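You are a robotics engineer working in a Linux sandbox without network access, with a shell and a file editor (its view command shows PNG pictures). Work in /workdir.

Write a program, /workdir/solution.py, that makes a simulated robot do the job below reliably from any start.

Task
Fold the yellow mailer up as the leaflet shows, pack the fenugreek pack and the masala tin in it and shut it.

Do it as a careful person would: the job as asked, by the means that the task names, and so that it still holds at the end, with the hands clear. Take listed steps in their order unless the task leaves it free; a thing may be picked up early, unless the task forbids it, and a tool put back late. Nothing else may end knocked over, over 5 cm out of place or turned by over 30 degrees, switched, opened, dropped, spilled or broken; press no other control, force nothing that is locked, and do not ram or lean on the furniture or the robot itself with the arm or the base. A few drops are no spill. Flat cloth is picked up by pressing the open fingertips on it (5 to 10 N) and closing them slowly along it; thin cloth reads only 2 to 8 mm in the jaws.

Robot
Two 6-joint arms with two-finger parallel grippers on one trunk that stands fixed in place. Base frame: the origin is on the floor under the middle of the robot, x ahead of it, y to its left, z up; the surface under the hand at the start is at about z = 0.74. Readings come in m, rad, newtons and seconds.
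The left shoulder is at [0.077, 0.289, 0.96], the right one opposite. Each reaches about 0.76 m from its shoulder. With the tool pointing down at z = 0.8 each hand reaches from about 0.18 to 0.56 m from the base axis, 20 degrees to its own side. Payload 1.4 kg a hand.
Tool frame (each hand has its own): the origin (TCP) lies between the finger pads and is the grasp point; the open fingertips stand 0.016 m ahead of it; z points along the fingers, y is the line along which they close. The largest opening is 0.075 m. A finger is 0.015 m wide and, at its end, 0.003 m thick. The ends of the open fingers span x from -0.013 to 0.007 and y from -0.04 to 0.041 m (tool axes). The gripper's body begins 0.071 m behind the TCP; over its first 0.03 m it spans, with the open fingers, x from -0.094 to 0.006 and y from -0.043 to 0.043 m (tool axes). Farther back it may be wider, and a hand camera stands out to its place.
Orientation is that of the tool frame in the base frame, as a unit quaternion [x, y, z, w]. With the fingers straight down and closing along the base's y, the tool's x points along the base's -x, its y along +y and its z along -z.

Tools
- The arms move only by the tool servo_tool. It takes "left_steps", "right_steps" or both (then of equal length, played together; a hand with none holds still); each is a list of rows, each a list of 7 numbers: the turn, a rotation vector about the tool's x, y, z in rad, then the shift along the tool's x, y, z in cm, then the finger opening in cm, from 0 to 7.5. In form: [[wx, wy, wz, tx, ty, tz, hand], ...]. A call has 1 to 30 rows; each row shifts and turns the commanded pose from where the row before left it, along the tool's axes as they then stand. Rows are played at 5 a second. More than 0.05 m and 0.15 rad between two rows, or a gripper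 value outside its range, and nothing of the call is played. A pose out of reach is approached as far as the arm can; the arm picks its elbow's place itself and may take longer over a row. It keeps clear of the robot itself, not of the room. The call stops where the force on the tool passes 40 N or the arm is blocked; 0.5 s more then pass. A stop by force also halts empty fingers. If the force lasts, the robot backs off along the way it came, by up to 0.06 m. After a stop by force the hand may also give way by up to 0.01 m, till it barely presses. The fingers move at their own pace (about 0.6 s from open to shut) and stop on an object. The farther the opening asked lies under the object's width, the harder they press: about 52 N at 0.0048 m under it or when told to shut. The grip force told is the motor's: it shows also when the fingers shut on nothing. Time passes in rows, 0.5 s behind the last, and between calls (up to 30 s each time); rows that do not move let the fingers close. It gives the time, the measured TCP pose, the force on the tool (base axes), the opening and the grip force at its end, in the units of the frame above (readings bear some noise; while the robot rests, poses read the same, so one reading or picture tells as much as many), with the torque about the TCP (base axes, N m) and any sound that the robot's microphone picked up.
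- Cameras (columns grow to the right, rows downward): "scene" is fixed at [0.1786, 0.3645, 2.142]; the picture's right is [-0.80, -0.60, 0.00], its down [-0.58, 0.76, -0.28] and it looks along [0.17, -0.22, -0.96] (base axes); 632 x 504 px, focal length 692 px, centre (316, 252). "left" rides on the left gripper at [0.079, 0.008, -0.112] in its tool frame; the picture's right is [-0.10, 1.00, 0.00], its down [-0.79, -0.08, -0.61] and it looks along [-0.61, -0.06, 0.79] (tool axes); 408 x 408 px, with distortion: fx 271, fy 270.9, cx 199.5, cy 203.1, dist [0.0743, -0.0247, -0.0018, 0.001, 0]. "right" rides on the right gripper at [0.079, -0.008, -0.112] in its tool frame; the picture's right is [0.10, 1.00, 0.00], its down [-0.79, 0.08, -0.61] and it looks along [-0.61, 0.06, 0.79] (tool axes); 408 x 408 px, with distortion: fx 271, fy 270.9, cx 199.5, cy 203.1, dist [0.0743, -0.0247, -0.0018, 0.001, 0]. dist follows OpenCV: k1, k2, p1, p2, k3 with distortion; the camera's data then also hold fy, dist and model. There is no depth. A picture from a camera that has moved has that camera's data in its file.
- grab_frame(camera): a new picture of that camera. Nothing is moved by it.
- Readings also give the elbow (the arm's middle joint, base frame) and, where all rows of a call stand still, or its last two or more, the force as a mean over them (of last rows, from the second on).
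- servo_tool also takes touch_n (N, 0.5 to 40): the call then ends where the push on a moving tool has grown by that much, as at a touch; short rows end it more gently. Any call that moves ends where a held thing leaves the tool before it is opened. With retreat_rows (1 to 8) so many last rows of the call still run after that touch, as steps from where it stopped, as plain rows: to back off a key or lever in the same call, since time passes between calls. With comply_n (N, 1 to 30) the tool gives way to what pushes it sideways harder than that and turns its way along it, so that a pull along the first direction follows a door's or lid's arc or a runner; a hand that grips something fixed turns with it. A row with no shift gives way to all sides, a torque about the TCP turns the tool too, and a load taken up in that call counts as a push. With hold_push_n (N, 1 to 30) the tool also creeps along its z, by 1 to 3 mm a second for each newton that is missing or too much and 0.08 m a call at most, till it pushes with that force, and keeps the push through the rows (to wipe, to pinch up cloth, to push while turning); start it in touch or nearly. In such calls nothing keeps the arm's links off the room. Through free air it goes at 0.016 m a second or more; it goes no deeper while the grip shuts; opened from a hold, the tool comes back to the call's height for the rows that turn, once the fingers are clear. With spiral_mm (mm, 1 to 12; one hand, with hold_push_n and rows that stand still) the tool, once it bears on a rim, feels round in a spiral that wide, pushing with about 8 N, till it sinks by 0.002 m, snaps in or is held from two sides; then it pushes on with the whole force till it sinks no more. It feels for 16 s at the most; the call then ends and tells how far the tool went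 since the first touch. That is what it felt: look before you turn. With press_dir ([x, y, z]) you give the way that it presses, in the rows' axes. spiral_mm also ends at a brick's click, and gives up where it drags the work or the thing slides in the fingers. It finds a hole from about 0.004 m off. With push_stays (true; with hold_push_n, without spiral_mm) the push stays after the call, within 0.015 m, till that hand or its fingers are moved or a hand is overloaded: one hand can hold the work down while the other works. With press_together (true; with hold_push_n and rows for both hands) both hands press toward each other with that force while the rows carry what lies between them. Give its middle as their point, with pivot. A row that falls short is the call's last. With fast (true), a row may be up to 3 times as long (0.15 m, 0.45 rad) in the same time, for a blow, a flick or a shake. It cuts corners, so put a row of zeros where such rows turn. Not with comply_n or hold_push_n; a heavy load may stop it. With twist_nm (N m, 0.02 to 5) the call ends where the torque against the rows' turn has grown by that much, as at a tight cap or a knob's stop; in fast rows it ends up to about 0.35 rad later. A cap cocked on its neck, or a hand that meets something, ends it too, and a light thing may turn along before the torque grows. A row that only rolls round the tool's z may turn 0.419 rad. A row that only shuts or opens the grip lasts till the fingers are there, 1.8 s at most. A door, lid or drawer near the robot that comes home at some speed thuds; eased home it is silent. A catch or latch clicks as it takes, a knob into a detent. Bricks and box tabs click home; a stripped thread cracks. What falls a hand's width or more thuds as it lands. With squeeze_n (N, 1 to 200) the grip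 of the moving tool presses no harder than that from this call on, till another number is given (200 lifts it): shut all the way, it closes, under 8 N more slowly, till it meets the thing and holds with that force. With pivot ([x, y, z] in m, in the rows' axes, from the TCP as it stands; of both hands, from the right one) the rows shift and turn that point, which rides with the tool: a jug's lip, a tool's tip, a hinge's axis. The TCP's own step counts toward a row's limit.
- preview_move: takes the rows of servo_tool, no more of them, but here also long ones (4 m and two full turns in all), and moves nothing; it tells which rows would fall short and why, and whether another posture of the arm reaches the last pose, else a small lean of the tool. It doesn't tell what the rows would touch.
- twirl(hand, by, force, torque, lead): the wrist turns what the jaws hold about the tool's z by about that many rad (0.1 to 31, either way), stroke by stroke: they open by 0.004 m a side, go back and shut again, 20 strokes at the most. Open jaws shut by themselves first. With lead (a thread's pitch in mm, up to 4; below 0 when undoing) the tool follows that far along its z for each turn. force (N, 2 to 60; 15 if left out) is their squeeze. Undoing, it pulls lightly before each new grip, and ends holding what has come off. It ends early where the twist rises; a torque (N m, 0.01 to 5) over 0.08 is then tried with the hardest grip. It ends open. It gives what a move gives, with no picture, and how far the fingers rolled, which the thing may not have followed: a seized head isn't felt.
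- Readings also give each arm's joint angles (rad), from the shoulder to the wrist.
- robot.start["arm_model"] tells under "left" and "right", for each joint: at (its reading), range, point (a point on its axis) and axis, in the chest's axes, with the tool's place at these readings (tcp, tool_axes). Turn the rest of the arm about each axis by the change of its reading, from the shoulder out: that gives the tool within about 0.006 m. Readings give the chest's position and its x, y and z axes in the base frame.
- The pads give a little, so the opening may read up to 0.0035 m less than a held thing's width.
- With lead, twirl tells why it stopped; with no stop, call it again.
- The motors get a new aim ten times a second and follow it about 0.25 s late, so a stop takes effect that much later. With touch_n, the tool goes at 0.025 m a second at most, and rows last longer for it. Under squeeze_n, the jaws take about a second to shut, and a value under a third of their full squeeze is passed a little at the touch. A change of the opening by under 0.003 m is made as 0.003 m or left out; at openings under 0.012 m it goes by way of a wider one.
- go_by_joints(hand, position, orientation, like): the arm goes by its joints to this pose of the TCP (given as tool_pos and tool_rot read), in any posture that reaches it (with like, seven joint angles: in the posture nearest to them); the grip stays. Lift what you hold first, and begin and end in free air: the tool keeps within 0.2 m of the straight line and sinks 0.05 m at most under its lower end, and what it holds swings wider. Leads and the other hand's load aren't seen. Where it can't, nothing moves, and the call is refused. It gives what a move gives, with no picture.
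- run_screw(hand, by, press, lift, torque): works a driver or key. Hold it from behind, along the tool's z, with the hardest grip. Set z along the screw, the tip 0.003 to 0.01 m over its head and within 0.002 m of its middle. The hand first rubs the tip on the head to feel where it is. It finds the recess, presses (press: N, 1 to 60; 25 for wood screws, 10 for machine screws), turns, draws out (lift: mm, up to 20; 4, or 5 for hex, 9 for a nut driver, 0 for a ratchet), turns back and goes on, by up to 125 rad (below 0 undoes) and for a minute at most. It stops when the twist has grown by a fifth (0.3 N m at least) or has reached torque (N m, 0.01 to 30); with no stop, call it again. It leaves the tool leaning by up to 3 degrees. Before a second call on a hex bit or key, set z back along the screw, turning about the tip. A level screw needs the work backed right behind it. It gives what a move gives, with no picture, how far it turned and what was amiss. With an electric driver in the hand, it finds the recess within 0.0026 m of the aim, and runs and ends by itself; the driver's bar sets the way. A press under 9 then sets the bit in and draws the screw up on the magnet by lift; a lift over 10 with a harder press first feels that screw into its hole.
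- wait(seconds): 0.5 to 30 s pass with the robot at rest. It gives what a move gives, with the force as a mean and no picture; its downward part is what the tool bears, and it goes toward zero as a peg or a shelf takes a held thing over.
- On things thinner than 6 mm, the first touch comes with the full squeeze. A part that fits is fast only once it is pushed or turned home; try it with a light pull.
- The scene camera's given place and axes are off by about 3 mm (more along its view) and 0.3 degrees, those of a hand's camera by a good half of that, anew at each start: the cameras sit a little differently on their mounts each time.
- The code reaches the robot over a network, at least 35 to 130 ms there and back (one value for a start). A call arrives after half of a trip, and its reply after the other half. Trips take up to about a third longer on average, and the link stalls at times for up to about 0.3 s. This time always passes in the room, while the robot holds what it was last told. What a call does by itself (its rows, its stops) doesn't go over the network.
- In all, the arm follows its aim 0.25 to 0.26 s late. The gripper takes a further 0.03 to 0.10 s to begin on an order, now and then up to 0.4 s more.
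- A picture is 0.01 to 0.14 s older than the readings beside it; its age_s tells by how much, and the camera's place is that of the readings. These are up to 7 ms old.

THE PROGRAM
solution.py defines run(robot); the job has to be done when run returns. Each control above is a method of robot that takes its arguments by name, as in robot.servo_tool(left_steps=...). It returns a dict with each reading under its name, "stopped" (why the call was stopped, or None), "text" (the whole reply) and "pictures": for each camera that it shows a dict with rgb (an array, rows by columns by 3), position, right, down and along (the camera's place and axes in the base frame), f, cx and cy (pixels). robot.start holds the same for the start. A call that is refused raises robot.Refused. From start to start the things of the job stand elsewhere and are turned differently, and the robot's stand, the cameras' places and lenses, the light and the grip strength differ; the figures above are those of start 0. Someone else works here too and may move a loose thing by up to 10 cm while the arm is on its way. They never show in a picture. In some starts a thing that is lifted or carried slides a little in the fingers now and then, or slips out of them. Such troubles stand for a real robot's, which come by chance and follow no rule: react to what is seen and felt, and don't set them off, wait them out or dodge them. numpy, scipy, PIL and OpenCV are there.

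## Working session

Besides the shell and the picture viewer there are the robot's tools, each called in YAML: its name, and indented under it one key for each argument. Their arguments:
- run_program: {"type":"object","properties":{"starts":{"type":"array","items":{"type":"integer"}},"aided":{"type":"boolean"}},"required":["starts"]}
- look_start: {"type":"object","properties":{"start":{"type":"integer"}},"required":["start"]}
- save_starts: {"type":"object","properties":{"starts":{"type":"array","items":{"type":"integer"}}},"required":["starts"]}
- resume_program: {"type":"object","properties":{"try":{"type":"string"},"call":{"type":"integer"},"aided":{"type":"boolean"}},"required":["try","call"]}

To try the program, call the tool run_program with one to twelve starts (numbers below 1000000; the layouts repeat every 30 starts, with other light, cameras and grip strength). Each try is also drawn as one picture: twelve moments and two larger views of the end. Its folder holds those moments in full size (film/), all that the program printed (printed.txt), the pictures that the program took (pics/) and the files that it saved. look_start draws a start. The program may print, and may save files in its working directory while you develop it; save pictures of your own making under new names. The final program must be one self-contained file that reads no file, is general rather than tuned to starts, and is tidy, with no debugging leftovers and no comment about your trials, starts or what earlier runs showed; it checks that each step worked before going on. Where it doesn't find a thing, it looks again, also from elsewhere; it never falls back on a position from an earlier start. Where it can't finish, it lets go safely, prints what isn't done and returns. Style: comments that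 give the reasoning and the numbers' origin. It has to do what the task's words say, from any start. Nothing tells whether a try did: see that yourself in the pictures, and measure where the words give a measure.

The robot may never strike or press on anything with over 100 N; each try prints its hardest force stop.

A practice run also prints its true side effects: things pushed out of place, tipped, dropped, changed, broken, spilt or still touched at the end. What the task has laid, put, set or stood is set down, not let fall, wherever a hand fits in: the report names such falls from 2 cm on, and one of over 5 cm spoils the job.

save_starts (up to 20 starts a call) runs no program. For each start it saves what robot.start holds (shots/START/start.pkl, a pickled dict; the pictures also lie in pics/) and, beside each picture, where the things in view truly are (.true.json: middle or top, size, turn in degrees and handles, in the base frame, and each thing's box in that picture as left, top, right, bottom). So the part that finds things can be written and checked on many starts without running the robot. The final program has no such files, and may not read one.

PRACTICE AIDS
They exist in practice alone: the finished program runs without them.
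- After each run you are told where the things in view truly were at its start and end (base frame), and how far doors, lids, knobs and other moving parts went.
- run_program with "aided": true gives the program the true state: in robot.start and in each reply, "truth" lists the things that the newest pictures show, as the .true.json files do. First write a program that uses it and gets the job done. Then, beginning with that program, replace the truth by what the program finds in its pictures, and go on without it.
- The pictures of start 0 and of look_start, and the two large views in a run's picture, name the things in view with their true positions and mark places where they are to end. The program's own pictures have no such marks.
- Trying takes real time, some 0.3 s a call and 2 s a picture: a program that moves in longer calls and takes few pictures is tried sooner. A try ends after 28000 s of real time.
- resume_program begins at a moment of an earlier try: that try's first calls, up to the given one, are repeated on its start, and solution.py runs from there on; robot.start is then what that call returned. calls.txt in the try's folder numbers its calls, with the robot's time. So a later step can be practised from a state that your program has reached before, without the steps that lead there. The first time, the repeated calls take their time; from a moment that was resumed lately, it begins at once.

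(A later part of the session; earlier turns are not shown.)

```bash
cd /workdir; cat src/c_motion.py
```

```text
# ---------------------------------------------------------------- moving the arms
FRICTION = np.array([7, 21, 16, 12, 15, 14]) / 1000
SWEEP = np.array([350, 350, 300, 200, 170, 90])
NO_FORCE = np.zeros(3)


def joint_distance(a, b):
    return np.linalg.norm((a - b) * SWEEP, axis=-1)


class Hand:
    """One arm.  goal: the joint angles it should rest at; aim: those it is told, which lie beyond the goal by the
    joints' friction and by the give that makes the wanted force."""

    def __init__(self, side, reading):
        self.side, self.opening = side, reading[side + '_gripper_width'] * 1000
        self.fault, self.doubt = np.zeros(9), np.diag(np.square([1.2, 1.2, 1.2, 2.5, 2.5, 2.5, 6, 6, 1.5]))
        self.twist, self.offset = np.eye(3), np.zeros(3)
        self.seat, self.seats = np.zeros(3), []
        self.read(reading)
        self.restart()

    def read(self, reading):
        self.q = joints_of(self.side, reading)
        self.width = reading[self.side + '_gripper_width'] * 1000
        self.force = np.array(reading[self.side + '_ft_force'])
        self.read_pose = frame(Rotation.from_quat(reading[self.side + '_tool_rot']).as_matrix(),
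                               np.array(reading[self.side + '_tool_pos']) * 1000)

    def restart(self):
        self.aim, self.goal, self.give = self.q, self.q, np.zeros(6)

    def placed(self, q):
        """Where the tool and the links truly are at these readings."""
        pose, points = forward(self.side, q + np.radians(self.fault[:6]))
        return frame(self.twist @ pose[..., :3, :3], pose[..., :3, 3] + self.fault[6:] + self.offset), points + self.fault[6:]

    def pose(self):
        return self.placed(self.q)[0]

    def roughly(self, pose):
        q = backward(self.side, shift(-self.fault[6:]) @ pose)[0] - np.radians(self.fault[:6])
        return q, np.minimum(q - LOW, HIGH - q).min(-1)

    def joints_for(self, pose):
        return self.roughly(frame(self.twist.T @ pose[:3, :3], pose[:3, 3] - self.offset))

    def effects(self):
        """How the tool turns (degrees) and shifts (mm) with each fault."""
        axes, anchors = hinges(self.side, self.q)
        return np.block([[axes.T, np.zeros((3, 3))], [np.radians(np.cross(axes, self.pose()[:3, 3] - anchors)).T, np.eye(3)]])

    def spread(self):
        return self.effects() @ self.doubt @ self.effects().T + np.diag(np.square([0.5] * 3 + [2] * 3))

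    def learn(self, error, left):
        """A picture has shown the tool off by this error, but for the covariance left.  What the faults can explain
        of it holds everywhere; the rest holds around here."""
        pose, spread = self.pose(), self.spread()
        gain = self.doubt @ self.effects().T @ np.linalg.inv(spread)
        self.fault = self.fault + gain @ error
        self.doubt = self.doubt - gain @ (spread - left) @ gain.T + np.diag(np.square([0.04] * 6 + [0.2] * 3))
        now = self.pose()
        self.twist = from_rotvec(np.radians(error[:3])) @ pose[:3, :3] @ now[:3, :3].T @ self.twist
        self.offset = self.offset + pose[:3, 3] + error[3:] - now[:3, 3]

    def track(self, stops, point, step, swing):
        """(joints, opening, give) row by row; the tool's point goes straight from stop to stop."""
        pose, opening, give, out = self.placed(self.goal)[0], self.opening, self.give, []
        for target, wanted, force in stops:
            wanted = opening if wanted is None else wanted
            a, b = moved(pose, point), moved(target, point)
            rotvec = to_rotvec(pose[:3, :3].T @ target[:3, :3])
            low = moved(target, finger_points(wanted))[:, 2].min() < TABLE + 15
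            count = int(np.ceil(max(np.linalg.norm(b - a) / step, np.linalg.norm(rotvec) / swing,
                                    low * (a - b)[2] / 8, 1)))
            for part in np.arange(1, count + 1) / count:
                q, margin = self.joints_for(frame(pose[:3, :3] @ from_rotvec(rotvec * part), a + (b - a) * part)
                                            @ shift(-np.asarray(point)))
                if margin < -0.02:
                    raise Trouble(f'the {self.side} arm does not reach there')
                share = min(1, 14 / (softness(self.side, q) * np.linalg.norm(force) + 1e-6))
                out.append((q, opening + (wanted - opening) * part,
                            give * (1 - part) + levers(self.side, q, point) @ force * share / STIFFNESS * part))
            pose, opening, give = target, wanted, out[-1][2]
        return out

    def rows(self, track):
        """A joint that moves is led by its friction; the lead builds up within the first few mrad."""
        rows = []
        for q, opening, give in track:
            lead = self.aim - self.goal - self.give
            lead = np.clip(lead + 8 * (q + give - self.goal - self.give),
                           np.minimum(lead, -FRICTION), np.maximum(lead, FRICTION))
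            self.goal, self.give, self.opening = q, give, opening
            rows += self.rows_to(q + give + lead)
        return rows

    def rows_to(self, aim):
        aim = np.clip(aim, LOW + 0.004, HIGH - 0.004)
        start, end = forward(self.side, self.aim)[0], forward(self.side, aim)[0]
        rotvec, way = to_rotvec(start[:3, :3].T @ end[:3, :3]), end[:3, 3] - start[:3, 3]
        count = int(np.ceil(max(np.linalg.norm(way) / 49, np.linalg.norm(rotvec) / 0.148, 1)))
        self.aim = aim
        return [[*map(float, rotvec / count), *map(float, way @ start[:3, :3] @ from_rotvec(rotvec * i / count) / count / 10),
                 float(np.clip(self.opening / 10, 0, 7.5))] for i in range(count)]


class Rig:
    """Both arms, and what is known of the things around them."""

    def __init__(self, robot):
        self.robot = robot
        self.hands = {side: Hand(side, robot.start) for side in SIDES}
        self.box, self.angles = np.eye(4), {}
        self.ground, self.eye, self.holds = None, None, {}
        self.random = np.random.default_rng(0)

    def heard(self, reply):
        for hand in self.hands.values():
            hand.read(reply)

    def play(self, hand, rows, hold=2, **options):
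        rows = rows + [[0.] * 6 + [float(np.clip(hand.opening / 10, 0, 7.5))]] * hold
        for i in range(0, len(rows), 30):
            reply = self.robot.servo_tool(**{hand.side + '_steps': rows[i:i + 30]}, **options)
            self.heard(reply)
            if reply['stopped'] or 'out of reach' in reply['text']:
                if not reply['stopped']:
                    self.start_afresh(hand)
                hand.restart()
                raise Trouble(f'the {hand.side} arm was stopped: {reply["stopped"]}')

    def start_afresh(self, hand):
        """After a row has fallen short, only a move to a given pose tells where the arm is being sent."""
        try:
            self.heard(self.robot.go_by_joints(
                hand=hand.side, position=list(hand.read_pose[:3, 3] / 1000 + 0.004 * Z),
                orientation=list(Rotation.from_matrix(hand.read_pose[:3, :3]).as_quat())))
        except self.robot.Refused:
            pass

    def move(self, hand, stops, point=TIP, step=30, swing=0.09, hold=2, **options):
        """stops: poses in the floor's frame, or (pose, opening), or (pose, opening, force in the floor's axes)."""
        stops = [(*stop, NO_FORCE)[:3] if isinstance(stop, tuple) else (stop, None, NO_FORCE) for stop in stops]
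        stops = [(self.box @ pose, opening, self.box[:3, :3] @ force) for pose, opening, force in stops]
        self.play(hand, hand.rows(hand.track(stops, point, step, swing)), hold, **options)

    def wait(self, seconds):
        for part in np.diff(np.linspace(0, seconds, int(np.ceil(seconds / 30)) + 1)):
            self.heard(self.robot.wait(seconds=float(part)))

    def at(self, hand):
        return inverse(self.box) @ hand.pose()

    def settle(self, hand, within=1.5, point=TIP):
        """Take up what the joints lack of their goal; one that has to turn back first crosses its friction."""
        way = np.sign(hand.aim - hand.goal - hand.give)
        for _ in range(4):
            lack = hand.goal - hand.q
            if np.linalg.norm(lack @ levers(hand.side, hand.q, point)) * 1000 < within:
                return
            lack *= abs(lack) > 0.0012
            back = (lack != 0) & (np.sign(lack) != way)
            way = np.where(lack != 0, np.sign(lack), way)
            self.play(hand, hand.rows_to(hand.aim + lack + back * way * FRICTION * 1.1), 1)

    def room(self, hand, q, things, opening):
        """Clearance (mm) of an arm in these postures from things, table, trunk and the other arm."""
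        pose, points = hand.placed(q)
        local = moved(inverse(pose), things).astype(np.float32)
        hull = moved(pose, np.vstack([CORNERS, finger_points(opening)]))
        lowest = np.minimum(hull[..., 2] - TABLE, self.ground.above(hull)).min(-1)
        links = cKDTree(things).query(bones(points)[..., 6:, :])[0].min(-1)
        return np.minimum.reduce([np.minimum(body_gap(local), finger_gap(local, opening)).min(-1), lowest,
                                  links - LINK, trunk_gap(pose) + 5, np.minimum(q - LOW, HIGH - q).min(-1) * 300,
                                  arms_gap(hand.side, q, self.hands[other(hand.side)].q)])

    def route(self, hand, end, opening):
        """Straight legs in joint space to a posture.  They may lead through postures that back off from either end
        and through others drawn at random.  The room asked for grows from what there is at the ends to 20 mm."""
        things = moved(self.box, cloud(self.angles))
        things = np.vstack([things[things[:, 2] > TABLE + 4], (0, 0, 0)])
        ends = np.array([hand.goal, end])
        least = np.array([self.room(hand, ends[i], things, w) for i, w in enumerate((hand.opening, opening))])

        def roomy(q, wanted):
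            far = joint_distance(q[:, None], ends)
            asked = np.minimum(wanted, (np.minimum(least * wanted / 28, least - 2) + wanted / 200 * far).min(-1))
            widths = np.interp(far[:, 0] / (far.sum(1) + 1e-6), (0.3, 0.7), (hand.opening, opening))
            return np.array([self.room(hand, one, things, w) for one, w in zip(q, widths)]) >= asked

        def free(a, b, wanted):
            q = np.linspace(a, b, int(joint_distance(a, b) / 20) + 3)[1:-1]
            return all(roomy(q[i::4], wanted).all() for i in (2, 0, 1, 3) if len(q) > i)

        poses, nodes, known = forward(hand.side, ends)[0], ends, {}
        vias = backward(hand.side, np.concatenate([backed for far in (40, 80, 130) for backed in
                                                   (shift(far * Z) @ poses, poses @ shift(-far * Z))]))[0]
        for spread, wanted in ((50, 20), (90, 20), (50, 20), (130, 12), (90, 12), (90, 7), (90, 7)):
            nodes = np.vstack([nodes, vias[roomy(vias, wanted)]])
            known = {leg: good for leg, good in known.items() if good}
            cost = joint_distance(nodes[:, None], nodes) + 60
            for _ in range(200):
                for (i, j), good in known.items():
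                    cost[i, j] = cost[j, i] = cost[i, j] * good
                before = dijkstra(cost, indices=1, return_predecessors=True)[1]
                if before[0] < 0:
                    break
                way = [0]
                while way[-1] != 1:
                    way.append(before[way[-1]])
                for leg in zip(way, way[1:]):
                    if leg not in known:
                        known[leg] = free(*nodes[list(leg)], wanted)
                    if not known[leg]:
                        break
                else:
                    return nodes[way[1:]]
            a, b = nodes[self.random.integers(len(nodes), size=(2, 30))]
            vias = a + (b - a) * self.random.random((30, 1)) + self.random.normal(0, spread, (30, 6)) / SWEEP
        raise Trouble(f'no free way for the {hand.side} arm')

    def travel(self, hand, pose, opening, pace=1.0, squeeze=200):
        """Through free air to a pose in the base frame; the jaws change midway."""
        hand.twist, hand.offset = np.eye(3), np.zeros(3)
        end, margin = hand.joints_for(pose)
        if margin < 0:
            raise Trouble(f'the {hand.side} arm does not reach there')
        track, start = [], hand.goal
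        for via in self.route(hand, end, opening):
            poses = forward(hand.side, np.linspace(start, via, 9))[0]
            count = max(np.linalg.norm(np.diff(poses[:, :3, 3], axis=0), axis=1).sum() / 42,
                        np.linalg.norm(np.diff(poses[:, :3, :3], axis=0), axis=(1, 2)).sum() / 0.18) / pace
            track += [*np.linspace(start, via, int(count) + 2)[1:], via]
            start = via
        widths = np.interp(np.linspace(0, 1, len(track)), (0.3, 0.7), (hand.opening, opening))
        self.play(hand, hand.rows([(q, w, np.zeros(6)) for q, w in zip(track, widths)]), 1, squeeze_n=squeeze)
```

```bash
cd /workdir; cat src/d_sight.py
```

```text
# ---------------------------------------------------------------- pictures
def project(picture, local):
    """Pixels of points given in the camera's axes."""
    x, y = np.moveaxis(local[..., :2] / np.maximum(local[..., 2:], 1e-3), -1, 0)
    if picture.get('dist') is not None:
        k1, k2, p1, p2, k3 = picture['dist']
        r2 = np.minimum(x * x + y * y, 1.6)
        gain = 1 + k1 * r2 + k2 * r2 ** 2 + k3 * r2 ** 3
        x, y = x * gain + 2 * p1 * x * y + p2 * (r2 + 2 * x * x), y * gain + p1 * (r2 + 2 * y * y) + 2 * p2 * x * y
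    return np.stack([picture['f'] * x + picture['cx'], picture.get('fy', picture['f']) * y + picture['cy']], -1)


def sample(image, pixels):
    pixels = np.asarray(pixels, np.float32).reshape(-1, pixels.shape[-2], 2)
    return cv2.remap(image, pixels, None, cv2.INTER_LINEAR)


def disc(radius):
    return cv2.getStructuringElement(cv2.MORPH_ELLIPSE, (2 * radius + 1,) * 2)


def camera_pose(picture):
    axes = Rotation.from_matrix(np.array([picture[key] for key in ('right', 'down', 'along')]).T).as_matrix()
    return frame(axes, np.array(picture['position']) * 1000)


def hand_parts(opening):
    """Convex pieces of the hand, each as its corners."""
    sections = finger_points(opening).reshape(2, len(FINGER), 4, 3)
    return [finger[i:i + 2].reshape(-1, 3) for finger in sections for i in range(len(FINGER) - 1)] \
        + list(CORNERS.reshape(len(BLOCKS), 8, 3))


class View:
    """A picture with its camera's pose; seen is 1 where neither arm is in the way."""

    def __init__(self, picture, hands, rider=None):
        self.picture, self.pose, self.rider = picture, camera_pose(picture), rider
        if rider:
            self.pose = rider.pose() @ shift(rider.seat) @ inverse(rider.read_pose) @ self.pose
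        self.colour = cv2.GaussianBlur(picture['rgb'].astype(np.float32), (0, 0), 0.6)
        red, green, blue = np.moveaxis(self.colour, -1, 0)
        self.yellow = np.clip((np.minimum(red, green * 1.25) - blue) / (np.maximum(red, green) * 0.6 + 90), 0, 1)
        hidden = np.zeros(red.shape, np.uint8)
        for hand in hands:
            parts = [moved(hand.pose(), part) for part in hand_parts(hand.width)]
            if hand is rider:
                parts = parts[:-len(BLOCKS) + 1]
                hidden[300:] = 1
            else:
                joints = hand.placed(hand.q)[1]
                ball = unit(lattice(-np.ones(3), np.ones(3), 0.7)) * 55
                parts += [np.vstack([a + ball, b + ball]) for a, b in zip(joints, joints[1:])]
            for part in parts:
                local = moved(inverse(self.pose), part)
                local = local[local[:, 2] > 15]
                if len(local):
                    cv2.fillConvexPoly(hidden, cv2.convexHull(project(picture, local).round().astype(np.int32)), 1)
        self.seen = 1 - cv2.dilate(hidden, disc(7 if rider else 4)).astype(np.float32)
        self.layers = np.dstack([self.yellow, np.log(red + green + 30), self.seen])
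        self.pivot = (rider.pose() if rider else self.pose)[:3, 3]
        self.doubt = rider.spread() if rider else np.eye(6) / 1e6

    def pixels(self, points):
        return project(self.picture, moved(inverse(self.pose), points))


def fingertip(view, near):
    """Pixel of the dark point that juts up into a light patch of the picture, or None."""
    (x, y), zoom = near.round().astype(int), 4
    patch = cv2.resize(view.picture['rgb'][y - 16:y + 24, x - 16:x + 16, :2].mean(-1).astype(np.float32), None,
                       fx=zoom, fy=zoom, interpolation=cv2.INTER_CUBIC)
    dark, light = np.percentile(patch, 3), np.median(patch[:20])
    mask = cv2.morphologyEx((patch < (dark + light) / 2).astype(np.uint8), cv2.MORPH_OPEN, np.ones((7, 7), np.uint8))
    labels = cv2.connectedComponents(mask)[1]
    rows, columns = np.nonzero(labels == np.bincount(labels[-1], minlength=2)[1:].argmax() + 1)
    if light - dark < 50 or not len(rows) or rows.min() < 2:
        return None
    return np.array([x - 16.5 + (columns[rows < rows.min() + 4 * zoom].mean() + 0.5) / zoom, y - 16.5 + rows.min() / zoom])


def seat_of(view):
    """How far a hand's camera sits from its given place (tool axes), by where it sees the open fingertips; or None."""
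    hand = view.rider
    mount = inverse(hand.read_pose) @ camera_pose(view.picture)
    tips = np.array([(6.5, s * (hand.width / 2 + 1.5), 15.3) for s in (-1, 1)])

    def pixels(seat):
        return project(view.picture, moved(inverse(mount), tips - seat))

    found = [fingertip(view, near) for near in pixels(np.zeros(3))]
    if any(one is None for one in found):
        return None
    fit = least_squares(lambda seat: (pixels(seat) - found).ravel(), np.zeros(3))
    return fit.x if abs(fit.fun).max() < 1.2 and abs(fit.x).max() < 7 else None


# ---------------------------------------------------------------- the table
CELL, FIRST_CELL = 4, np.array([100, -700])
CELLS = np.stack(np.meshgrid(np.arange(100, 900, CELL), np.arange(-700, 800, CELL), indexing='ij'), -1)


def from_above(view, image, height=0):
    return sample(image, view.pixels(flat(CELLS) + (TABLE + height) * Z))


def cell_of(points):
    index = np.round((points[..., :2] - FIRST_CELL) / CELL).astype(int)
    return tuple(np.moveaxis(np.clip(index, 0, np.array(CELLS.shape[:2]) - 1), -1, 0))


def footprint(outlines, place, shape=CELLS.shape[:2], first=FIRST_CELL):
    mask = np.zeros(shape, np.uint8)
    for outline in outlines:
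        corners = (moved(lying(*place), flat(outline))[:, 1::-1] - first[::-1]) / CELL
        cv2.fillConvexPoly(mask, np.round(corners * 16).astype(np.int32), 1, shift=4)
    return mask


def best_match(image, outlines, holes, yaws):
    """(score, place) of the shape that is most like 1 in an image from above, with -1 in its holes and around it."""
    half, best = int(np.linalg.norm(np.vstack(outlines), axis=1).max() / CELL) + 5, (-1, None)
    image = np.pad(image, half)
    for yaw in yaws:
        whole, hole = (footprint(shapes, (0, 0, yaw), (2 * half + 1,) * 2, np.full(2, -half * CELL)).astype(np.float32)
                       for shapes in (outlines, holes))
        inner = whole - hole
        around = cv2.dilate(whole, disc(3)) - inner
        pattern = (inner / inner.sum() - around / around.sum()) / 2
        _, score, _, (j, i) = cv2.minMaxLoc(cv2.matchTemplate(image, pattern, cv2.TM_CCORR))
        best = max(best, (score, (*CELLS[i, j], yaw)))
    return best[0], np.array(best[1], float)


def find_blank(view):
    yellow = from_above(view, (view.yellow * 5 - 1.5).clip(-1, 1) * view.seen)
    return best_match(yellow, list(OUTLINE.values()), [], range(-180, 180, 4))


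def rectangle(length, width):
    return np.array([(-1, -1), (1, -1), (1, 1), (-1, 1)]) * (length, width) / 2


PACK, TIN = 'fenugreek pack', 'masala tin'
# Length, width and height; the white label's length and width; weights of log red, green and blue that pick out the colour.
ITEMS = {PACK: ((110, 54, 18), (92, 37), [(-1, 1, 0), (0, 2, -2)]), TIN: ((85, 52, 18), (68, 34), [(1, -2, 1), (1, 0, -1)])}
BOARD = 9


def hue(view, name):
    """1 where a picture has an item's colour, -1 where it has not."""
    shade = np.log(view.colour + 10)
    light = (view.colour.min(-1) > 70) & (view.yellow < 0.2)
    grey = np.median(shade[light], axis=0) if light.any() else 0
    return (((shade - grey) @ np.float32(ITEMS[name][2]).T).min(-1) * 6 - 1).clip(-1, 1)


def find_item(view, name, foot=BOARD):
    size, label, _ = ITEMS[name]
    image = from_above(view, hue(view, name) * view.seen, foot + size[2])
    return best_match(image, [rectangle(*size[:2])], [rectangle(*label)], range(-90, 90, 6))


class Ground:
    """Where the table ends in front, where it is free, and how high the things on it may stand."""

    def __init__(self, view, box, items):
        blank = cv2.dilate(footprint(OUTLINE.values(), place_of(box)), disc(3))
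        known = from_above(view, view.seen) > 0.99
        colour = cv2.GaussianBlur(np.log(from_above(view, view.colour) + 10), (0, 0), 1)
        tint = colour - np.median(colour[known & (cv2.dilate(blank, disc(6)) > blank)], axis=0)
        # The bare table changes only slowly in brightness, under soft shadows, and hardly at all in tint.
        busy = (np.hypot(*np.gradient(colour.mean(-1))) > 0.04) | (np.ptp(tint, axis=-1) > 0.25)
        plain = cv2.morphologyEx((known & ~busy) | blank, cv2.MORPH_OPEN, disc(3))
        labels = cv2.connectedComponents(plain, connectivity=4)[1]
        free = labels == labels[cell_of(box[:3, 3])]
        bright = free & (tint.mean(-1) > -0.4)
        first = bright.argmax(0)
        columns = np.flatnonzero(bright.any(0) & known[np.maximum(first - 5, 0), range(len(first))])
        self.edge = min(np.percentile(np.r_[CELLS[first[columns], 0, 0], box[0, 3]], 30) - 8, box[0, 3] - 90)
        front = CELLS[..., 0] < self.edge + 25
        self.margin = cv2.distanceTransform((free | front).astype(np.uint8), cv2.DIST_L2, 3) * CELL
        things = cv2.morphologyEx((known & busy & ~free & ~front).astype(np.uint8), cv2.MORPH_CLOSE, disc(5))
        # The board with what lies on it stands 27 mm high, cloths and the leaflet's lower part up to 120 mm.
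        low = np.min([np.linalg.norm(CELLS - place[:2], axis=-1) for place in items], 0) < 115
        self.height = cv2.dilate(cv2.morphologyEx(things, cv2.MORPH_OPEN, disc(3)) * np.where(low, 28, 120).astype(np.uint8), disc(2))

    def above(self, points):
        """How far points lie above the things on the table."""
        height = self.height[cell_of(points)]
        return np.where(height > 0, points[..., 2] - TABLE - height, 99)

    def bears(self, box, angles):
        """Whether the box can lie there: its floor on the table and all of it clear of other things."""
        points = moved(box, cloud(angles)[::3])
        corners = moved(box, flat(OUTLINE['floor']))
        return (corners[..., 0].min(-1) > self.edge - 10) & (self.margin[cell_of(points)].min(-1) > 3)


# ---------------------------------------------------------------- fitting the box to pictures
SLOTS = [anticlockwise([(s * 94, t * 18), (s * 100, t * 18), (s * 100, t * 45), (s * 94, t * 45)])[::-1]
         for s in (1, -1) for t in (1, -1)]


def lineage(name):
    return [name] + lineage(PANELS[name][0]) if PANELS[name][0] else []


def edge_table():
    """Points on the panels' outlines, their outward normals, their panels and the panel joined there (-1: cut edge)."""
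    rows = []
    for name, outline in [*OUTLINE.items(), *(('floor', slot) for slot in SLOTS)]:
        for point, normal in zip(*rim(outline, 5)):
            u, v = abs(point[0]), point[1]
            # The thumb notch and the locking tabs are not in the outlines.
            if (u < 12 and v < -120) or (u > 234 and 16 < abs(v) < 47):
                continue
            joined = [INDEX[to] for to in NAMES if to != name and outside(to, point + normal) < 0]
            rows.append((point, normal, INDEX[name], (joined + [-1])[0] if outline is OUTLINE[name] else -1))
    return [np.array(column) for column in zip(*rows)]


EDGE_POINT, EDGE_NORMAL, EDGE_PANEL, EDGE_JOINED = edge_table()
RIDES_ON = np.array([[to in lineage(name) for to in NAMES] for name in NAMES])
CREASE_POINT, _, CREASE_AXIS = map(np.array, zip(*[crease(name) for name in NAMES[1:2] + NAMES[1:]]))


def first_hit(panels, eye, rays):
    """For each ray, the panel that it meets first (-1: none) and how far away."""
    far = np.full((len(NAMES) + 1, len(rays)), 1e6, np.float32)
    for i, name in enumerate(NAMES):
        start, way = moved(inverse(panels[i]), eye), rays @ panels[i, :3, :3]
        run = (HALF * np.sign(start[2]) - start[2]) / (way[:, 2] + 1e-9)
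        far[i + 1] = np.where((run > 0) & (outside(name, start + way * run[:, None]) < 0), run, 2e6)
    return far.argmin(0) - 1, far.min(0)


class Fit:
    """The box's place, its creases' angles and the errors of the cameras' poses, fitted to the card's edges.
    x holds them in this order, the errors as a turn (degrees) about each view's pivot and a shift (mm)."""

    def __init__(self, views, place, angles, spreads):
        self.views = views
        self.prior = np.r_[place, [angles.get(name, 0) for name in NAMES], np.zeros(6 * len(views))]
        self.weight = np.linalg.inv(block_diag(np.diag(np.square(spreads) + 1e-6), *(view.doubt for view in views)))
        self.x = self.prior.copy()

    def error(self, k):
        return slice(3 + len(NAMES) + 6 * k, 9 + len(NAMES) + 6 * k)

    def angles(self):
        return dict(zip(NAMES[1:], self.x[4:]))

    def panels(self):
        return lying(*self.x[:3]) @ folded(self.angles())

    def camera(self, k):
        view, error = self.views[k], self.x[self.error(k)]
        return shift(view.pivot + error[3:]) @ frame(from_rotvec(np.radians(error[:3]))) @ shift(-view.pivot) @ view.pose

    def edges(self, k, panels):
        """The edges that a view should show: their panels, their points on the face turned to the camera, the way
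        out across them, and whether more card lies beyond."""
        view, camera = self.views[k], self.camera(k)
        eye, normals = camera[:3, 3], panels[:, :3, 2]
        face = np.sign(((eye - panels[:, :3, 3]) * normals).sum(1))
        spots = EDGE_POINT + np.outer(face[EDGE_PANEL], HALF * Z)
        rays = unit(carried(panels, EDGE_PANEL, spots) - eye)
        local = rays @ camera[:3, :3]
        some = np.flatnonzero((local[:, 2] > 0.55) & (abs((rays * normals[EDGE_PANEL]).sum(1)) > 0.05)
                              & (sample(view.seen, project(view.picture, local)[None])[0] > 0.9))
        rays, own, joined = rays[some], EDGE_PANEL[some], EDGE_JOINED[some]
        outward = (panels[own, :3, :3] @ EDGE_NORMAL[some, :, None])[..., 0]
        across = unit(np.cross(np.cross(normals[own], outward), rays))
        across *= np.sign((across * outward).sum(1, keepdims=True))
        steps = np.array([-0.6, 1.2, 3])[:, None, None] / view.picture['f']
        inner, near, beyond = first_hit(panels, eye, (rays + across * steps).reshape(-1, 3))[0].reshape(3, -1)
        # Between panels that lie nearly parallel there is no step in the shading.
        alike = (beyond >= 0) & (abs((normals[own] * normals[beyond]).sum(1)) > cos(22))
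        good = (inner == own) & ((near == beyond) | (near < 0)) & ~alike & ~((joined == beyond) & (joined > own))
        return own[good], spots[some][good], across[good], beyond[good] >= 0

    def measure(self, k, panels, edges, reach):
        """Where the picture has these edges (pixels outward), how clear they are there (0 to 1), and how many pixels
        a millimetre in each direction makes."""
        view, back, (own, spots, across, inside) = self.views[k], inverse(self.camera(k)), edges
        points = carried(panels, own, spots)
        pixels, *nudged = project(view.picture, moved(back, points + np.vstack([np.zeros(3), np.eye(3)])[:, None]))
        rates = np.stack([one - pixels for one in nudged], 1)
        normal = unit((rates * across[..., None]).sum(1))
        steps = np.arange(-reach - 1.5, reach + 1.6, 0.5)
        yellow, shade, seen = np.moveaxis(sample(view.layers, pixels[:, None] + normal[:, None] * steps[:, None]), -1, 0)
        step = np.where(inside[:, None], abs(shade[:, :-4] - shade[:, 4:]) / 0.12 * (np.maximum(yellow[:, :-4], yellow[:, 4:]) > 0.3),
                        (yellow[:, :-4] - yellow[:, 4:]) / 0.2 * (yellow[:, 4:] < 0.45))
        step *= (seen[:, :-4] > 0.9) & (seen[:, 4:] > 0.9)
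        before, here, after, steps = step[:, :-2], step[:, 1:-1], step[:, 2:], steps[3:-3]
        peaks = np.where((here >= before) & (here >= after), np.minimum(here, 1.5 + 0.1 * here), 0)
        rows, best = np.arange(len(own)), (peaks * np.exp(-0.5 * (steps / reach) ** 2)).argmax(1)
        a, b, c = before[rows, best], here[rows, best], after[rows, best]
        found = steps[best] + 0.5 * np.clip(0.5 * (a - c) / np.minimum(a - 2 * b + c, -1e-6), -1, 1)
        return found, np.clip(peaks[rows, best] * 1.6 - 0.6, 0, 1), (rates * normal[:, None]).sum(-1), points

    def slopes(self, k, panels, own, rate, points):
        """How many pixels outward each edge point moves for each entry of x."""
        slopes, moment = np.zeros((len(own), len(self.x))), np.cross(points, rate)
        hinges, axes = carried(panels, np.arange(len(NAMES)), CREASE_POINT), (panels[:, :3, :3] @ CREASE_AXIS[..., None])[..., 0]
        slopes[:, :2] = rate[:, :2]
        slopes[:, 2] = np.radians(np.cross(points - panels[0, :3, 3], rate)[:, 2])
        slopes[:, 3:3 + len(NAMES)] = np.radians(moment @ axes.T - rate @ np.cross(axes, hinges).T) * RIDES_ON[own]
        slopes[:, self.error(k)] = -np.c_[np.radians(np.cross(points - self.views[k].pivot, rate)), rate]
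        return slopes

    def refine(self, reaches):
        """Draw the model's edges onto the pictures', searching less far each time."""
        for turn_, reach in enumerate(reaches):
            panels = self.panels()
            if turn_ % 2 == 0:
                shown = [self.edges(k, panels) for k in range(len(self.views))]
            rows = []
            for k, edges in enumerate(shown):
                if len(edges[0]):
                    found, clear, rate, points = self.measure(k, panels, edges, reach)
                    # The card's outline is known to about half a millimetre, a picture's edge to a third of a pixel.
                    noise = np.hypot(max(0.35, reach / 6), np.linalg.norm(rate, axis=1) * 0.5) * np.where(edges[3], 1.5, 1)
                    rows.append((self.slopes(k, panels, edges[0], rate, points), found, clear, noise, np.full(len(found), k), edges[0]))
            if not rows:
                raise Trouble('the box is out of sight')
            slopes, found, clear, noise, self.view_of, self.panel_of = map(np.concatenate, zip(*rows))
            change = np.zeros(len(self.x))
            for slack in (4, 2, 1.5, 1.5):
                # Neighbouring points share their errors, so that some six of them count as one.
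                trust = clear / (1 + ((found - slopes @ change) / noise / slack) ** 2) / noise ** 2 / 6
                self.sureness = slopes.T @ (slopes * trust[:, None]) + self.weight
                change = np.linalg.solve(self.sureness, slopes.T @ (trust * found) + self.weight @ (self.prior - self.x))
            self.x = self.x + change
            self.miss = found - slopes @ change
            self.met = clear * (abs(self.miss) < 1 + 1.5 * noise)
        return self
```

```bash
cd /workdir; cat src/e_job.py
```

```text
# ---------------------------------------------------------------- the job
FRONT, BACK, WING = 'front wall', 'back wall', 'right wing'
SIGN = {LEFT: -1, RIGHT: 1}
FLOOR_SPOTS = [(u, v, 0) for u in (-80, -40, 0, 40, 80) for v in (-30, 0, 25)]
WALL_SPOTS = [(u, v, 0) for u in (-158, 158) for v in (-25, 0, 20)]
PLACES = np.array([(x, y, yaw) for x in (*range(270, 320, 10), *range(320, 490, 20)) for y in range(-40, 370, 40) for yaw in range(-135, -50, 10)], float)
HOME = np.array([400, 190, -113])


PERCHES = lattice((100, -520, 960), (460, 680, 1140), 60)


def aimed(eyes, target, roll):
    """Tool poses that put the camera at these places and the target into the free upper half of its picture."""
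    along = unit(target - eyes)
    level = unit(np.cross(Z, along))
    axes = np.stack([np.cross(level, along), level, along], -1) @ spin(Z, np.radians(roll)) @ spin(Y, np.radians(17))
    return frame(axes, eyes) @ shift((-79, 0, 112))


class Job(Sight):
    def perch(self, hand, boxes, far=400, watch=None, shun=None):
        """Send a hand to wait beside the box, with its camera on it, out of the scene camera's way and clear of the
        postures that the other arm is to take."""
        points = np.vstack([moved(box, cloud(self.angles)[::20]) for box in boxes])
        target, watch = moved(boxes[-1], (0, 45, 20)), points if watch is None else watch
        poses = np.vstack([aimed(PERCHES, target, roll) for roll in (-40, 0, 40, 140, 180, 220)])
        q, margin = hand.roughly(poses)
        good = (margin > 0.15) & (trunk_gap(poses) > 25) & ((poses[:, 1, 3] - target[1]) * SIGN[hand.side] < -100)
        poses, q = poses[good], q[good]
        hull, links = moved(poses, HULL), bones(forward(hand.side, q)[1])
        near = cKDTree(points).query(hull[:, ::3])[0].min(-1)
        arm = np.concatenate([links[:, 3:], moved(poses, BLOCKS.mean(1)), poses[:, None, :3, 3]], 1) - self.eye
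        aside = np.sqrt(np.maximum((arm ** 2).sum(-1)[..., None] - (arm @ unit(watch - self.eye).T) ** 2, 0)).min(1)
        sight = moved(poses, (79, 0, -112)) - target
        cost = 12 * (aside < 65).mean(1) + abs(np.linalg.norm(sight, axis=1) - far) / 80 + abs(unit(sight)[:, 2] - 0.62) * 4 \
            + np.maximum(150 - near, 0) / 25 + joint_distance(q, hand.goal) / 600 \
            + 99 * ((self.ground.above(hull).min(-1) < 30) | (hull[..., 2].min(-1) < TABLE + 60) | (links[..., 1].min(-1) < -560))
        best = np.argsort(cost)[:300]
        others = [self.hands[other(hand.side)].q, *([] if shun is None else shun)]
        gap = np.min([arms_gap(hand.side, q[best], one) for one in others], 0)
        best = best[(cost[best] + np.maximum(70 - gap, 0) / 5).argmin()]
        if joint_distance(q[best], hand.goal) > 30:
            self.travel(hand, poses[best], 75)

    def review(self):
        """Both hands aside, the one that lies on top first, and a look with all three cameras."""
        for hand in sorted(self.hands.values(), key=lambda hand: -hand.pose()[2, 3]):
            self.perch(hand, [self.box])
        self.survey()

    def get_bearings(self):
        """Find the blank and what stands around it, with both arms far out of the picture."""
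        self.eye = camera_pose(self.robot.start['pictures']['scene'])[:3, 3]
        for wide in (False, True):
            if wide:
                for hand in sorted(self.hands.values(), key=lambda hand: -abs(hand.pose()[1, 3])):
                    self.perch(hand, [self.box], 560, flat(lattice((230, -420), (700, 520), 60)) + TABLE * Z)
            view = self.view('scene')
            self.box = lying(*find_blank(view)[1])
            self.ground = Ground(view, self.box, [find_item(view, name)[1] for name in ITEMS])
        self.review()

    def plan(self, work, hold=None):
        """Choose hand and ways.  Where the box lies badly for all of them, it is first drawn to a better place."""
        for attempt in range(3):
            best = choose(self.hands, self.box, self.ground, work, hold)
            if attempt == 2 or (best and best[0] > work.merit.max() + (hold.merit.max() - 1.3 if hold else 0) + 0.5):
                break
            place = self.better_place(work, hold, best[0] + 0.45 if best else -9)
            if place is None:
                break
            self.drag(place)
        if best is None:
            raise Trouble('no way to get at it')
        note('plan %.2f %s room %.0f' % (best[0], best[1], work.room[best[2]]), hold and self.tell(hold.poses[best[3], 0]), self.tell(work.poses[best[2], 1]))
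        _, side, i, j = best
        idle, q = self.hands[other(side)], self.hands[side].roughly(self.box @ work.poses[i])[0]
        if not hold and arms_gap(side, q, idle.q).min() < 50:
            self.perch(idle, [self.box], shun=q)
        return self.hands[side], i, j

    def better_place(self, work, hold, least):
        places = PLACES
        if not self.handles():
            places = np.unique(PLACES * (1, 1, 0) + place_of(self.box) * Z, axis=0)
        places = places[self.ground.bears(lying(*places.T), self.angles)]
        toll = sum(np.linalg.norm((places - to) * (1, 1, 3), axis=1) for to in (place_of(self.box), HOME)) / 500
        hope = [max(work.hope(hand, lying(*place)) for hand in self.hands.values()) for place in places] - toll
        best, worth = None, -9
        for i in np.argsort(-hope)[:16]:
            found = choose(self.hands, lying(*places[i]), self.ground, work, hold, 0.13)
            if found and found[0] > least and found[0] - toll[i] > worth:
                best, worth = places[i], found[0] - toll[i]
        return best

    def carrier(self, ways, goal):
        """The best (hand, way) that can draw the box from where it lies to a goal, or None."""
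        found = []
        for side, hand in self.hands.items():
            there = {i: (score, q) for score, i, q in ways.ranked(hand, lying(*goal), self.ground, 0.08, 999)}
            found += [(score + there[i][0], side, i) for score, i, q in ways.ranked(hand, self.box, self.ground, 0.08, 999)
                      if i in there and abs(q - there[i][1]).max() < 2]
        return found and (self.hands[max(found)[1]], ways.poses[max(found)[2]])

    def handles(self):
        """The panels that stand up far enough to be pinched, and the angle that the jaws bring them to."""
        names = [name for name in (FRONT,) if self.angle(name) > 28]
        if self.angle(FRONT) < 60:
            names += [side + ' inner wall' for side in SIDES if self.angle(side + ' inner wall', side + ' wall top') > 18]
        return [{name: max(self.angle(name), 75 if name == FRONT else 62)} for name in names]

    def drag(self, place):
        """Draw the box over the table: by a wall that stands up, else by a fingertip pressed on its floor, which
        cannot turn it."""
        note('drag', place_of(self.box), place)
        start = place_of(self.box)
        pinches = [pinch_ways(name, [self.angles, {**self.angles, **held}], {**self.angles, **held}, (PANELS[name][0],))
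                   for held in self.handles() for name in held]
        presses = hold_ways([self.angles] * 2, [(0, 0, 0), (-50, 0, 0.2), (50, 0, 0.2)])
        for ways, share in [(ways, share) for share in (1, 0.6) for ways in pinches] + [(presses, (1, 1, 0)), (presses, (0.5, 0.5, 0))]:
            goal = start + (place - start) * share
            found = abs(goal - start).max() > 8 and self.ground.bears(lying(*goal), self.angles) and self.carrier(ways, goal)
            if found:
                break
        else:
            raise Trouble('no way to draw the blank along')
        hand, poses = found
        ends = np.array([self.box, lying(*goal)])
        self.perch(self.hands[other(hand.side)], ends, shun=hand.roughly(ends @ poses[-1])[0])
        self.brace(hand, poses, 12 if ways is presses else 0)
        steps = [inverse(self.box) @ lying(*p) for p in np.linspace(start, goal, 4)]
        force = 7 * unit(steps[-1][:3, 3]) - 12 * Z if ways is presses else NO_FORCE
        self.move(hand, [(step @ poses[-1], 0, force) for step in steps], step=16, swing=0.06)
        self.box = lying(*goal)
        self.unbrace(hand)
        self.review()

    def pinch(self, hand, near, held, force=NO_FORCE):
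        self.move(hand, [near], step=15, hold=1)
        self.move(hand, [(near, 16), (held, 0, force)], step=5, hold=4, squeeze_n=40)
        if hand.width < 1:
            raise Trouble('the jaws shut on nothing')

    def let_go(self, hand, pose):
        self.move(hand, [(pose, 40)] * 4 + [pose @ shift(-45 * Z)], hold=0)

    def brace(self, hand, poses, press=None):
        """Take hold of the box: one pose pins it to the table, several grip its front wall."""
        self.holds[hand.side] = poses
        if len(poses) == 1:
            self.travel(hand, self.box @ shift(25 * Z) @ poses[0], 0)
            self.move(hand, [shift(8 * Z) @ poses[0], poses[0]], hold=1)
            self.move(hand, [(poses[0], None, -part * (press or 16) * Z) for part in (0.3, 0.6, 1)])
        else:
            self.travel(hand, self.box @ poses[0], 44)
            self.look(hand)
            self.pinch(hand, poses[1], poses[2], -(10 if press is None else press) * Z)

    def unbrace(self, hand):
        poses, pose = self.holds.pop(hand.side), self.at(hand)
        if len(poses) == 1:
            self.move(hand, [(pose, None, -8 * Z), pose, shift(20 * Z) @ pose], hold=0)
        else:
            self.let_go(hand, poses[2])

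    def bite(self, name, places, width, touching, risen):
        ways = bite_ways(name, {**self.angles, name: risen}, places, width, touching, 42)
        hand, i, _ = self.plan(ways)
        bite, most = ways.details[i], 42
        for tilt in (50, 58, 66):
            ways = bite_ways(name, {**self.angles, name: risen}, places, width, touching, tilt)
            found = ways.ranked(hand, self.box, self.ground, 0.08)
            if found and arms_gap(hand.side, found[0][2], self.hands[other(hand.side)].q).min() > 30:
                bite, most = ways.details[found[0][1]], tilt
        note('tilt', most)
        self.travel(hand, self.box @ bite.pose(-2.3, 25 + width * sin(risen)), bite.opening)
        self.look(hand)
        self.move(hand, [bite.pose(-2.3, 9)], step=20)
        self.settle(hand)
        point = TIP + Y * bite.inward * (11 if risen < 4 else 22)
        down, press = bite.pose(-2.3, 2.5), -16 * Z
        self.move(hand, [down, (down, None, -3 * Z)], point, hold=1)
        self.move(hand, [(bite.pose(-2.3, 4), None, press / 2), (bite.pose(-2.3, 4), None, press)], point, hold=0)
        self.move(hand, [(bite.pose(-2.3, 4), bite.edge - 9, press)], point, squeeze_n=8)
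        shut = hand.width + 2
        point = TIP + Y * bite.inward * shut / 2
        inset = (bite.point - moved(self.at(hand), point)) @ bite.out
        for tilt, squeeze in ((10, 9), (most, 13 if risen < 20 else 9)):
            self.move(hand, [(bite.pose(tilt, 3.5, shut, inset), None, press)], point, swing=0.03, hold=0, squeeze_n=squeeze)
        self.move(hand, [(bite.pose(most, 4, shut, inset), 75, -5 * Z)], point, hold=3)
        self.move(hand, [bite.pose(most, 4, shut, inset), bite.pose(0.7 * most, 25, shut, inset + 4), bite.pose(10, 65)], point)
        self.review()

    def fold(self, name, changes, entry, also, holds, dwell, back, press=0):
        """Pinch a panel and carry it through these changes of the creases, then part of the way back."""
        path = [dict(self.angles)] + [{**self.angles, **change} for change in changes]
        entry = {**self.angles, **entry}
        work = pinch_ways(name, path, entry, also)
        hold = holds and hold_ways(path, holds)
        hand, i, j = self.plan(work, hold)
        helper = self.hands[other(hand.side)]
        if hold:
            self.brace(helper, hold.poses[j])
        self.travel(hand, self.box @ work.poses[i, 0], 44)
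        self.look(hand)
        self.pinch(hand, *work.poses[i, 1:3], -press * Z)
        parts = np.linspace(0, 1, 13)
        arc = [folded(between([entry] + path[1:], part))[INDEX[name]] @ work.details[i] for part in parts]
        self.move(hand, [(pose, 0, -press * Z) for pose in arc[1:]], step=14)
        self.wait(dwell)
        arc = [pose for pose, part in zip(arc, parts) if part >= back][::-1]
        self.move(hand, [(pose, 0, -press / 2 * Z) for pose in arc])
        self.let_go(hand, arc[-1])
        if hold:
            self.unbrace(helper)
        self.review()

    def push(self, name, changes, spots, holds, dwell, touching=(), spring=65, sways=((0, 0),), leans=LEANS):
        path = [dict(self.angles)] + [{**self.angles, **change} for change in changes]
        work = push_ways(name, path, spots, touching, sways, leans)
        hold = hold_ways(path, holds) if holds else grip_ways(path)
        hand, i, j = self.plan(work, hold)
        holder = self.hands[other(hand.side)]
        self.brace(holder, hold.poses[j])
        self.travel(hand, self.box @ work.poses[i, 0], 0)
        self.look(hand)
        self.move(hand, [work.poses[i, 1]], step=15, hold=0)
        span = max(goal - path[0].get(key, 0) for key, goal in changes[-1].items())
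        parts = np.linspace(0, 1, int(span / 8) + 2)
        arc = [pushing(name, path, *work.details[i], part) for part in parts]
        self.move(hand, arc, step=14)
        self.wait(dwell)
        back = [pose for pose, part in zip(arc, parts) if (1 - part) * span < spring + 15][::-1]
        self.move(hand, back + [back[-1] @ shift(-45 * Z)], hold=0)
        self.unbrace(holder)
        self.review()

    def ear(self, side, wall):
        s, name, up = SIGN[side], f'{side} {wall.split()[0]} ear', self.angles[wall]
        start = self.angles.get(name, 0)
        changes = [{name: start + (142 - start) * part, wall: up + give} for part, give in ((.25, 4), (.5, 1), (.75, -4), (1, -8))]
        if wall == FRONT:
            spots, sways = [((s * 143, -84), (s * 138, -84))], [(0, 0), (-25 * s, 0)]
        else:
            spots, sways = [((s * 147, 98), (s * 143, 98))], [(-30 * s, -25), (-50 * s, -20)]
        self.push(name, changes, spots, FLOOR_SPOTS + [(-s * 125, v, 0.5) for v in (-20, 10)], 8, (), 60, sways)

    def roll(self, side):
        work = roll_ways(side, {**self.angles, FRONT: 90})
        hold = grip_ways([self.angles] + [stage[0] for stage in work.stages[2:]])
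        hand, i, j = self.plan(work, hold)
        holder, roll = self.hands[other(hand.side)], work.details[i]
        self.brace(holder, hold.poses[j])
        self.travel(hand, self.box @ work.poses[i, 0], roll.at(0)[1])
        self.look(hand)
        self.settle(hand)
        last = len(roll.keys) - 1
        self.move(hand, [roll.at(step)[:2] for step in np.arange(0, last - 1, 0.2)], step=12, hold=0, squeeze_n=200)
        self.move(hand, [roll.at(step)[:2] for step in np.linspace(last - 1, last, 7)], hold=0, squeeze_n=30)
        end = roll.at(last)[0]
        self.move(hand, [(end, 0)], hold=8, squeeze_n=30)
        self.move(hand, [(end, hand.width + 20)] * 4 + [end @ shift(-70 * Z)], hold=0, squeeze_n=200)
        self.unbrace(holder)
        self.review()

    def angle(self, *names):
        return sum(self.angles.get(name, 0) for name in names)

    def work_off(self, *steps):
        """Steps are (what, due, act, tries).  The first that is due is done, till the pictures show none due.  One that
        has just failed waits for the others, which may get the box into a better place."""
        tried, failed = dict.fromkeys([step[0] for step in steps], 0), set()
        while due := [step for step in steps if step[1]()]:
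            left = [step for step in due if tried[step[0]] < step[3]]
            if not left:
                raise Trouble(due[0][0])
            what, _, act, _ = min(left, key=lambda step: step[0] in failed)
            note('--', what, tried[what])
            tried[what] += 1
            try:
                self.attempt(what, act, tried[what] - 1)
                failed.clear()
            except Trouble as trouble:
                note('TROUBLE', trouble)
                failed.add(what)
                self.back_off()

    def attempt(self, what, act, count):
        act(count)

    def back_off(self):
        """Both hands let go and draw back along their fingers."""
        for hand in sorted(self.hands.values(), key=lambda hand: hand.side in self.holds):
            if np.linalg.norm(self.at(hand)[:2, 3]) < 290:
                hand.restart()
                pose, opening = self.at(hand), 0 if hand.width < 1 else min(75, hand.width + 25)
                try:
                    self.move(hand, [(pose, opening)] * 4 + [pose @ shift(-45 * Z)], hold=0, squeeze_n=200)
                except Trouble:
                    pass
        self.holds.clear()
        self.review()

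    def lift_lid(self, attempt):
        back = self.angle(BACK)
        self.fold(WING, [{WING: 56 - 14 * i, BACK: back + (100 - back) * i / 4} for i in (1, 2, 3, 4)], {WING: 55}, ('lid',),
                  FLOOR_SPOTS + [(u, v, 0.2) for u in (-135, 135) for v in (-25, 20)], 12, 0.5)

    def lean_back_wall(self, to, dwell, spring):
        self.push('lid', [{BACK: to}], [((u, v),) for u in (-78, 78) for v in (145, 170)], WALL_SPOTS, dwell,
                  (BACK, 'left wing', 'right wing'), spring, [(0, 0), (0, -20), (0, -40)] if to > 120 else [(0, 0)],
                  [(s * a, b) for s in (-1, 1) for a in (45, 55, 65, 75) for b in (-10, 0, 10, 20, 30)])

    def raise_walls(self):
        angle = self.angle

        def start_side(side):
            names = side + ' inner wall', side + ' wall top'
            return f'{names[0]} not lifted', lambda: angle(*names) < 19, lambda _: self.bite(names[0], (-8, 8), 62, names, angle(*names)), 5

        self.work_off(
            start_side(LEFT), start_side(RIGHT),
            ('wing not lifted', lambda: angle(BACK) < 33 and angle(WING) < 19, lambda _: self.bite(WING, (199,), 54, (WING,), angle(WING)), 8),
            ('lid not lifted', lambda: angle(BACK) < 33 and angle(WING) >= 19, self.lift_lid, 4),
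            ('front wall not lifted', lambda: angle(FRONT) < 31, lambda _: self.bite(FRONT, (-60, -35, 35, 60), 63, (FRONT,), angle(FRONT)), 7),
            ('front wall not up', lambda: 31 <= angle(FRONT) < 74, lambda attempt: self.fold(
                FRONT, [{FRONT: 135 + 3 * attempt}], {FRONT: max(80, angle(FRONT))}, (), None, 12, 0.1, 8), 3))
        self.work_off(
            ('lid not up', lambda: angle(BACK) < 58, lambda _: self.push(
                'flap', [{BACK: 130}], [((u, 275), (u, 262)) for u in (-60, -30, 0, 30, 60)], WALL_SPOTS, 12, ('lid',), 55), 3),
            ('back wall not up', lambda: 58 <= angle(BACK) < 83, lambda attempt: self.lean_back_wall(153 + 5 * attempt, 12, 65), 3))

    def fold_ears(self):
        def fold_in(side, wall):
            name = f'{side} {wall.split()[0]} ear'
            return f'{name} not in', lambda: self.angle(name) < 70, lambda _: self.ear(side, wall), 4

        self.work_off(*(fold_in(side, wall) for side in SIDES for wall in (FRONT, BACK)))

    def lock_sides(self):
        def lock(side):
            return f'{side} wall not locked', lambda: self.angle(side + ' wall top', side + ' inner wall') < 165, lambda _: self.roll(side), 2

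        self.work_off(('back wall leans', lambda: self.angle(BACK) < 82, lambda attempt: self.lean_back_wall(99 + 4 * attempt, 3, 99), 3),
                      lock(RIGHT), lock(LEFT))
```

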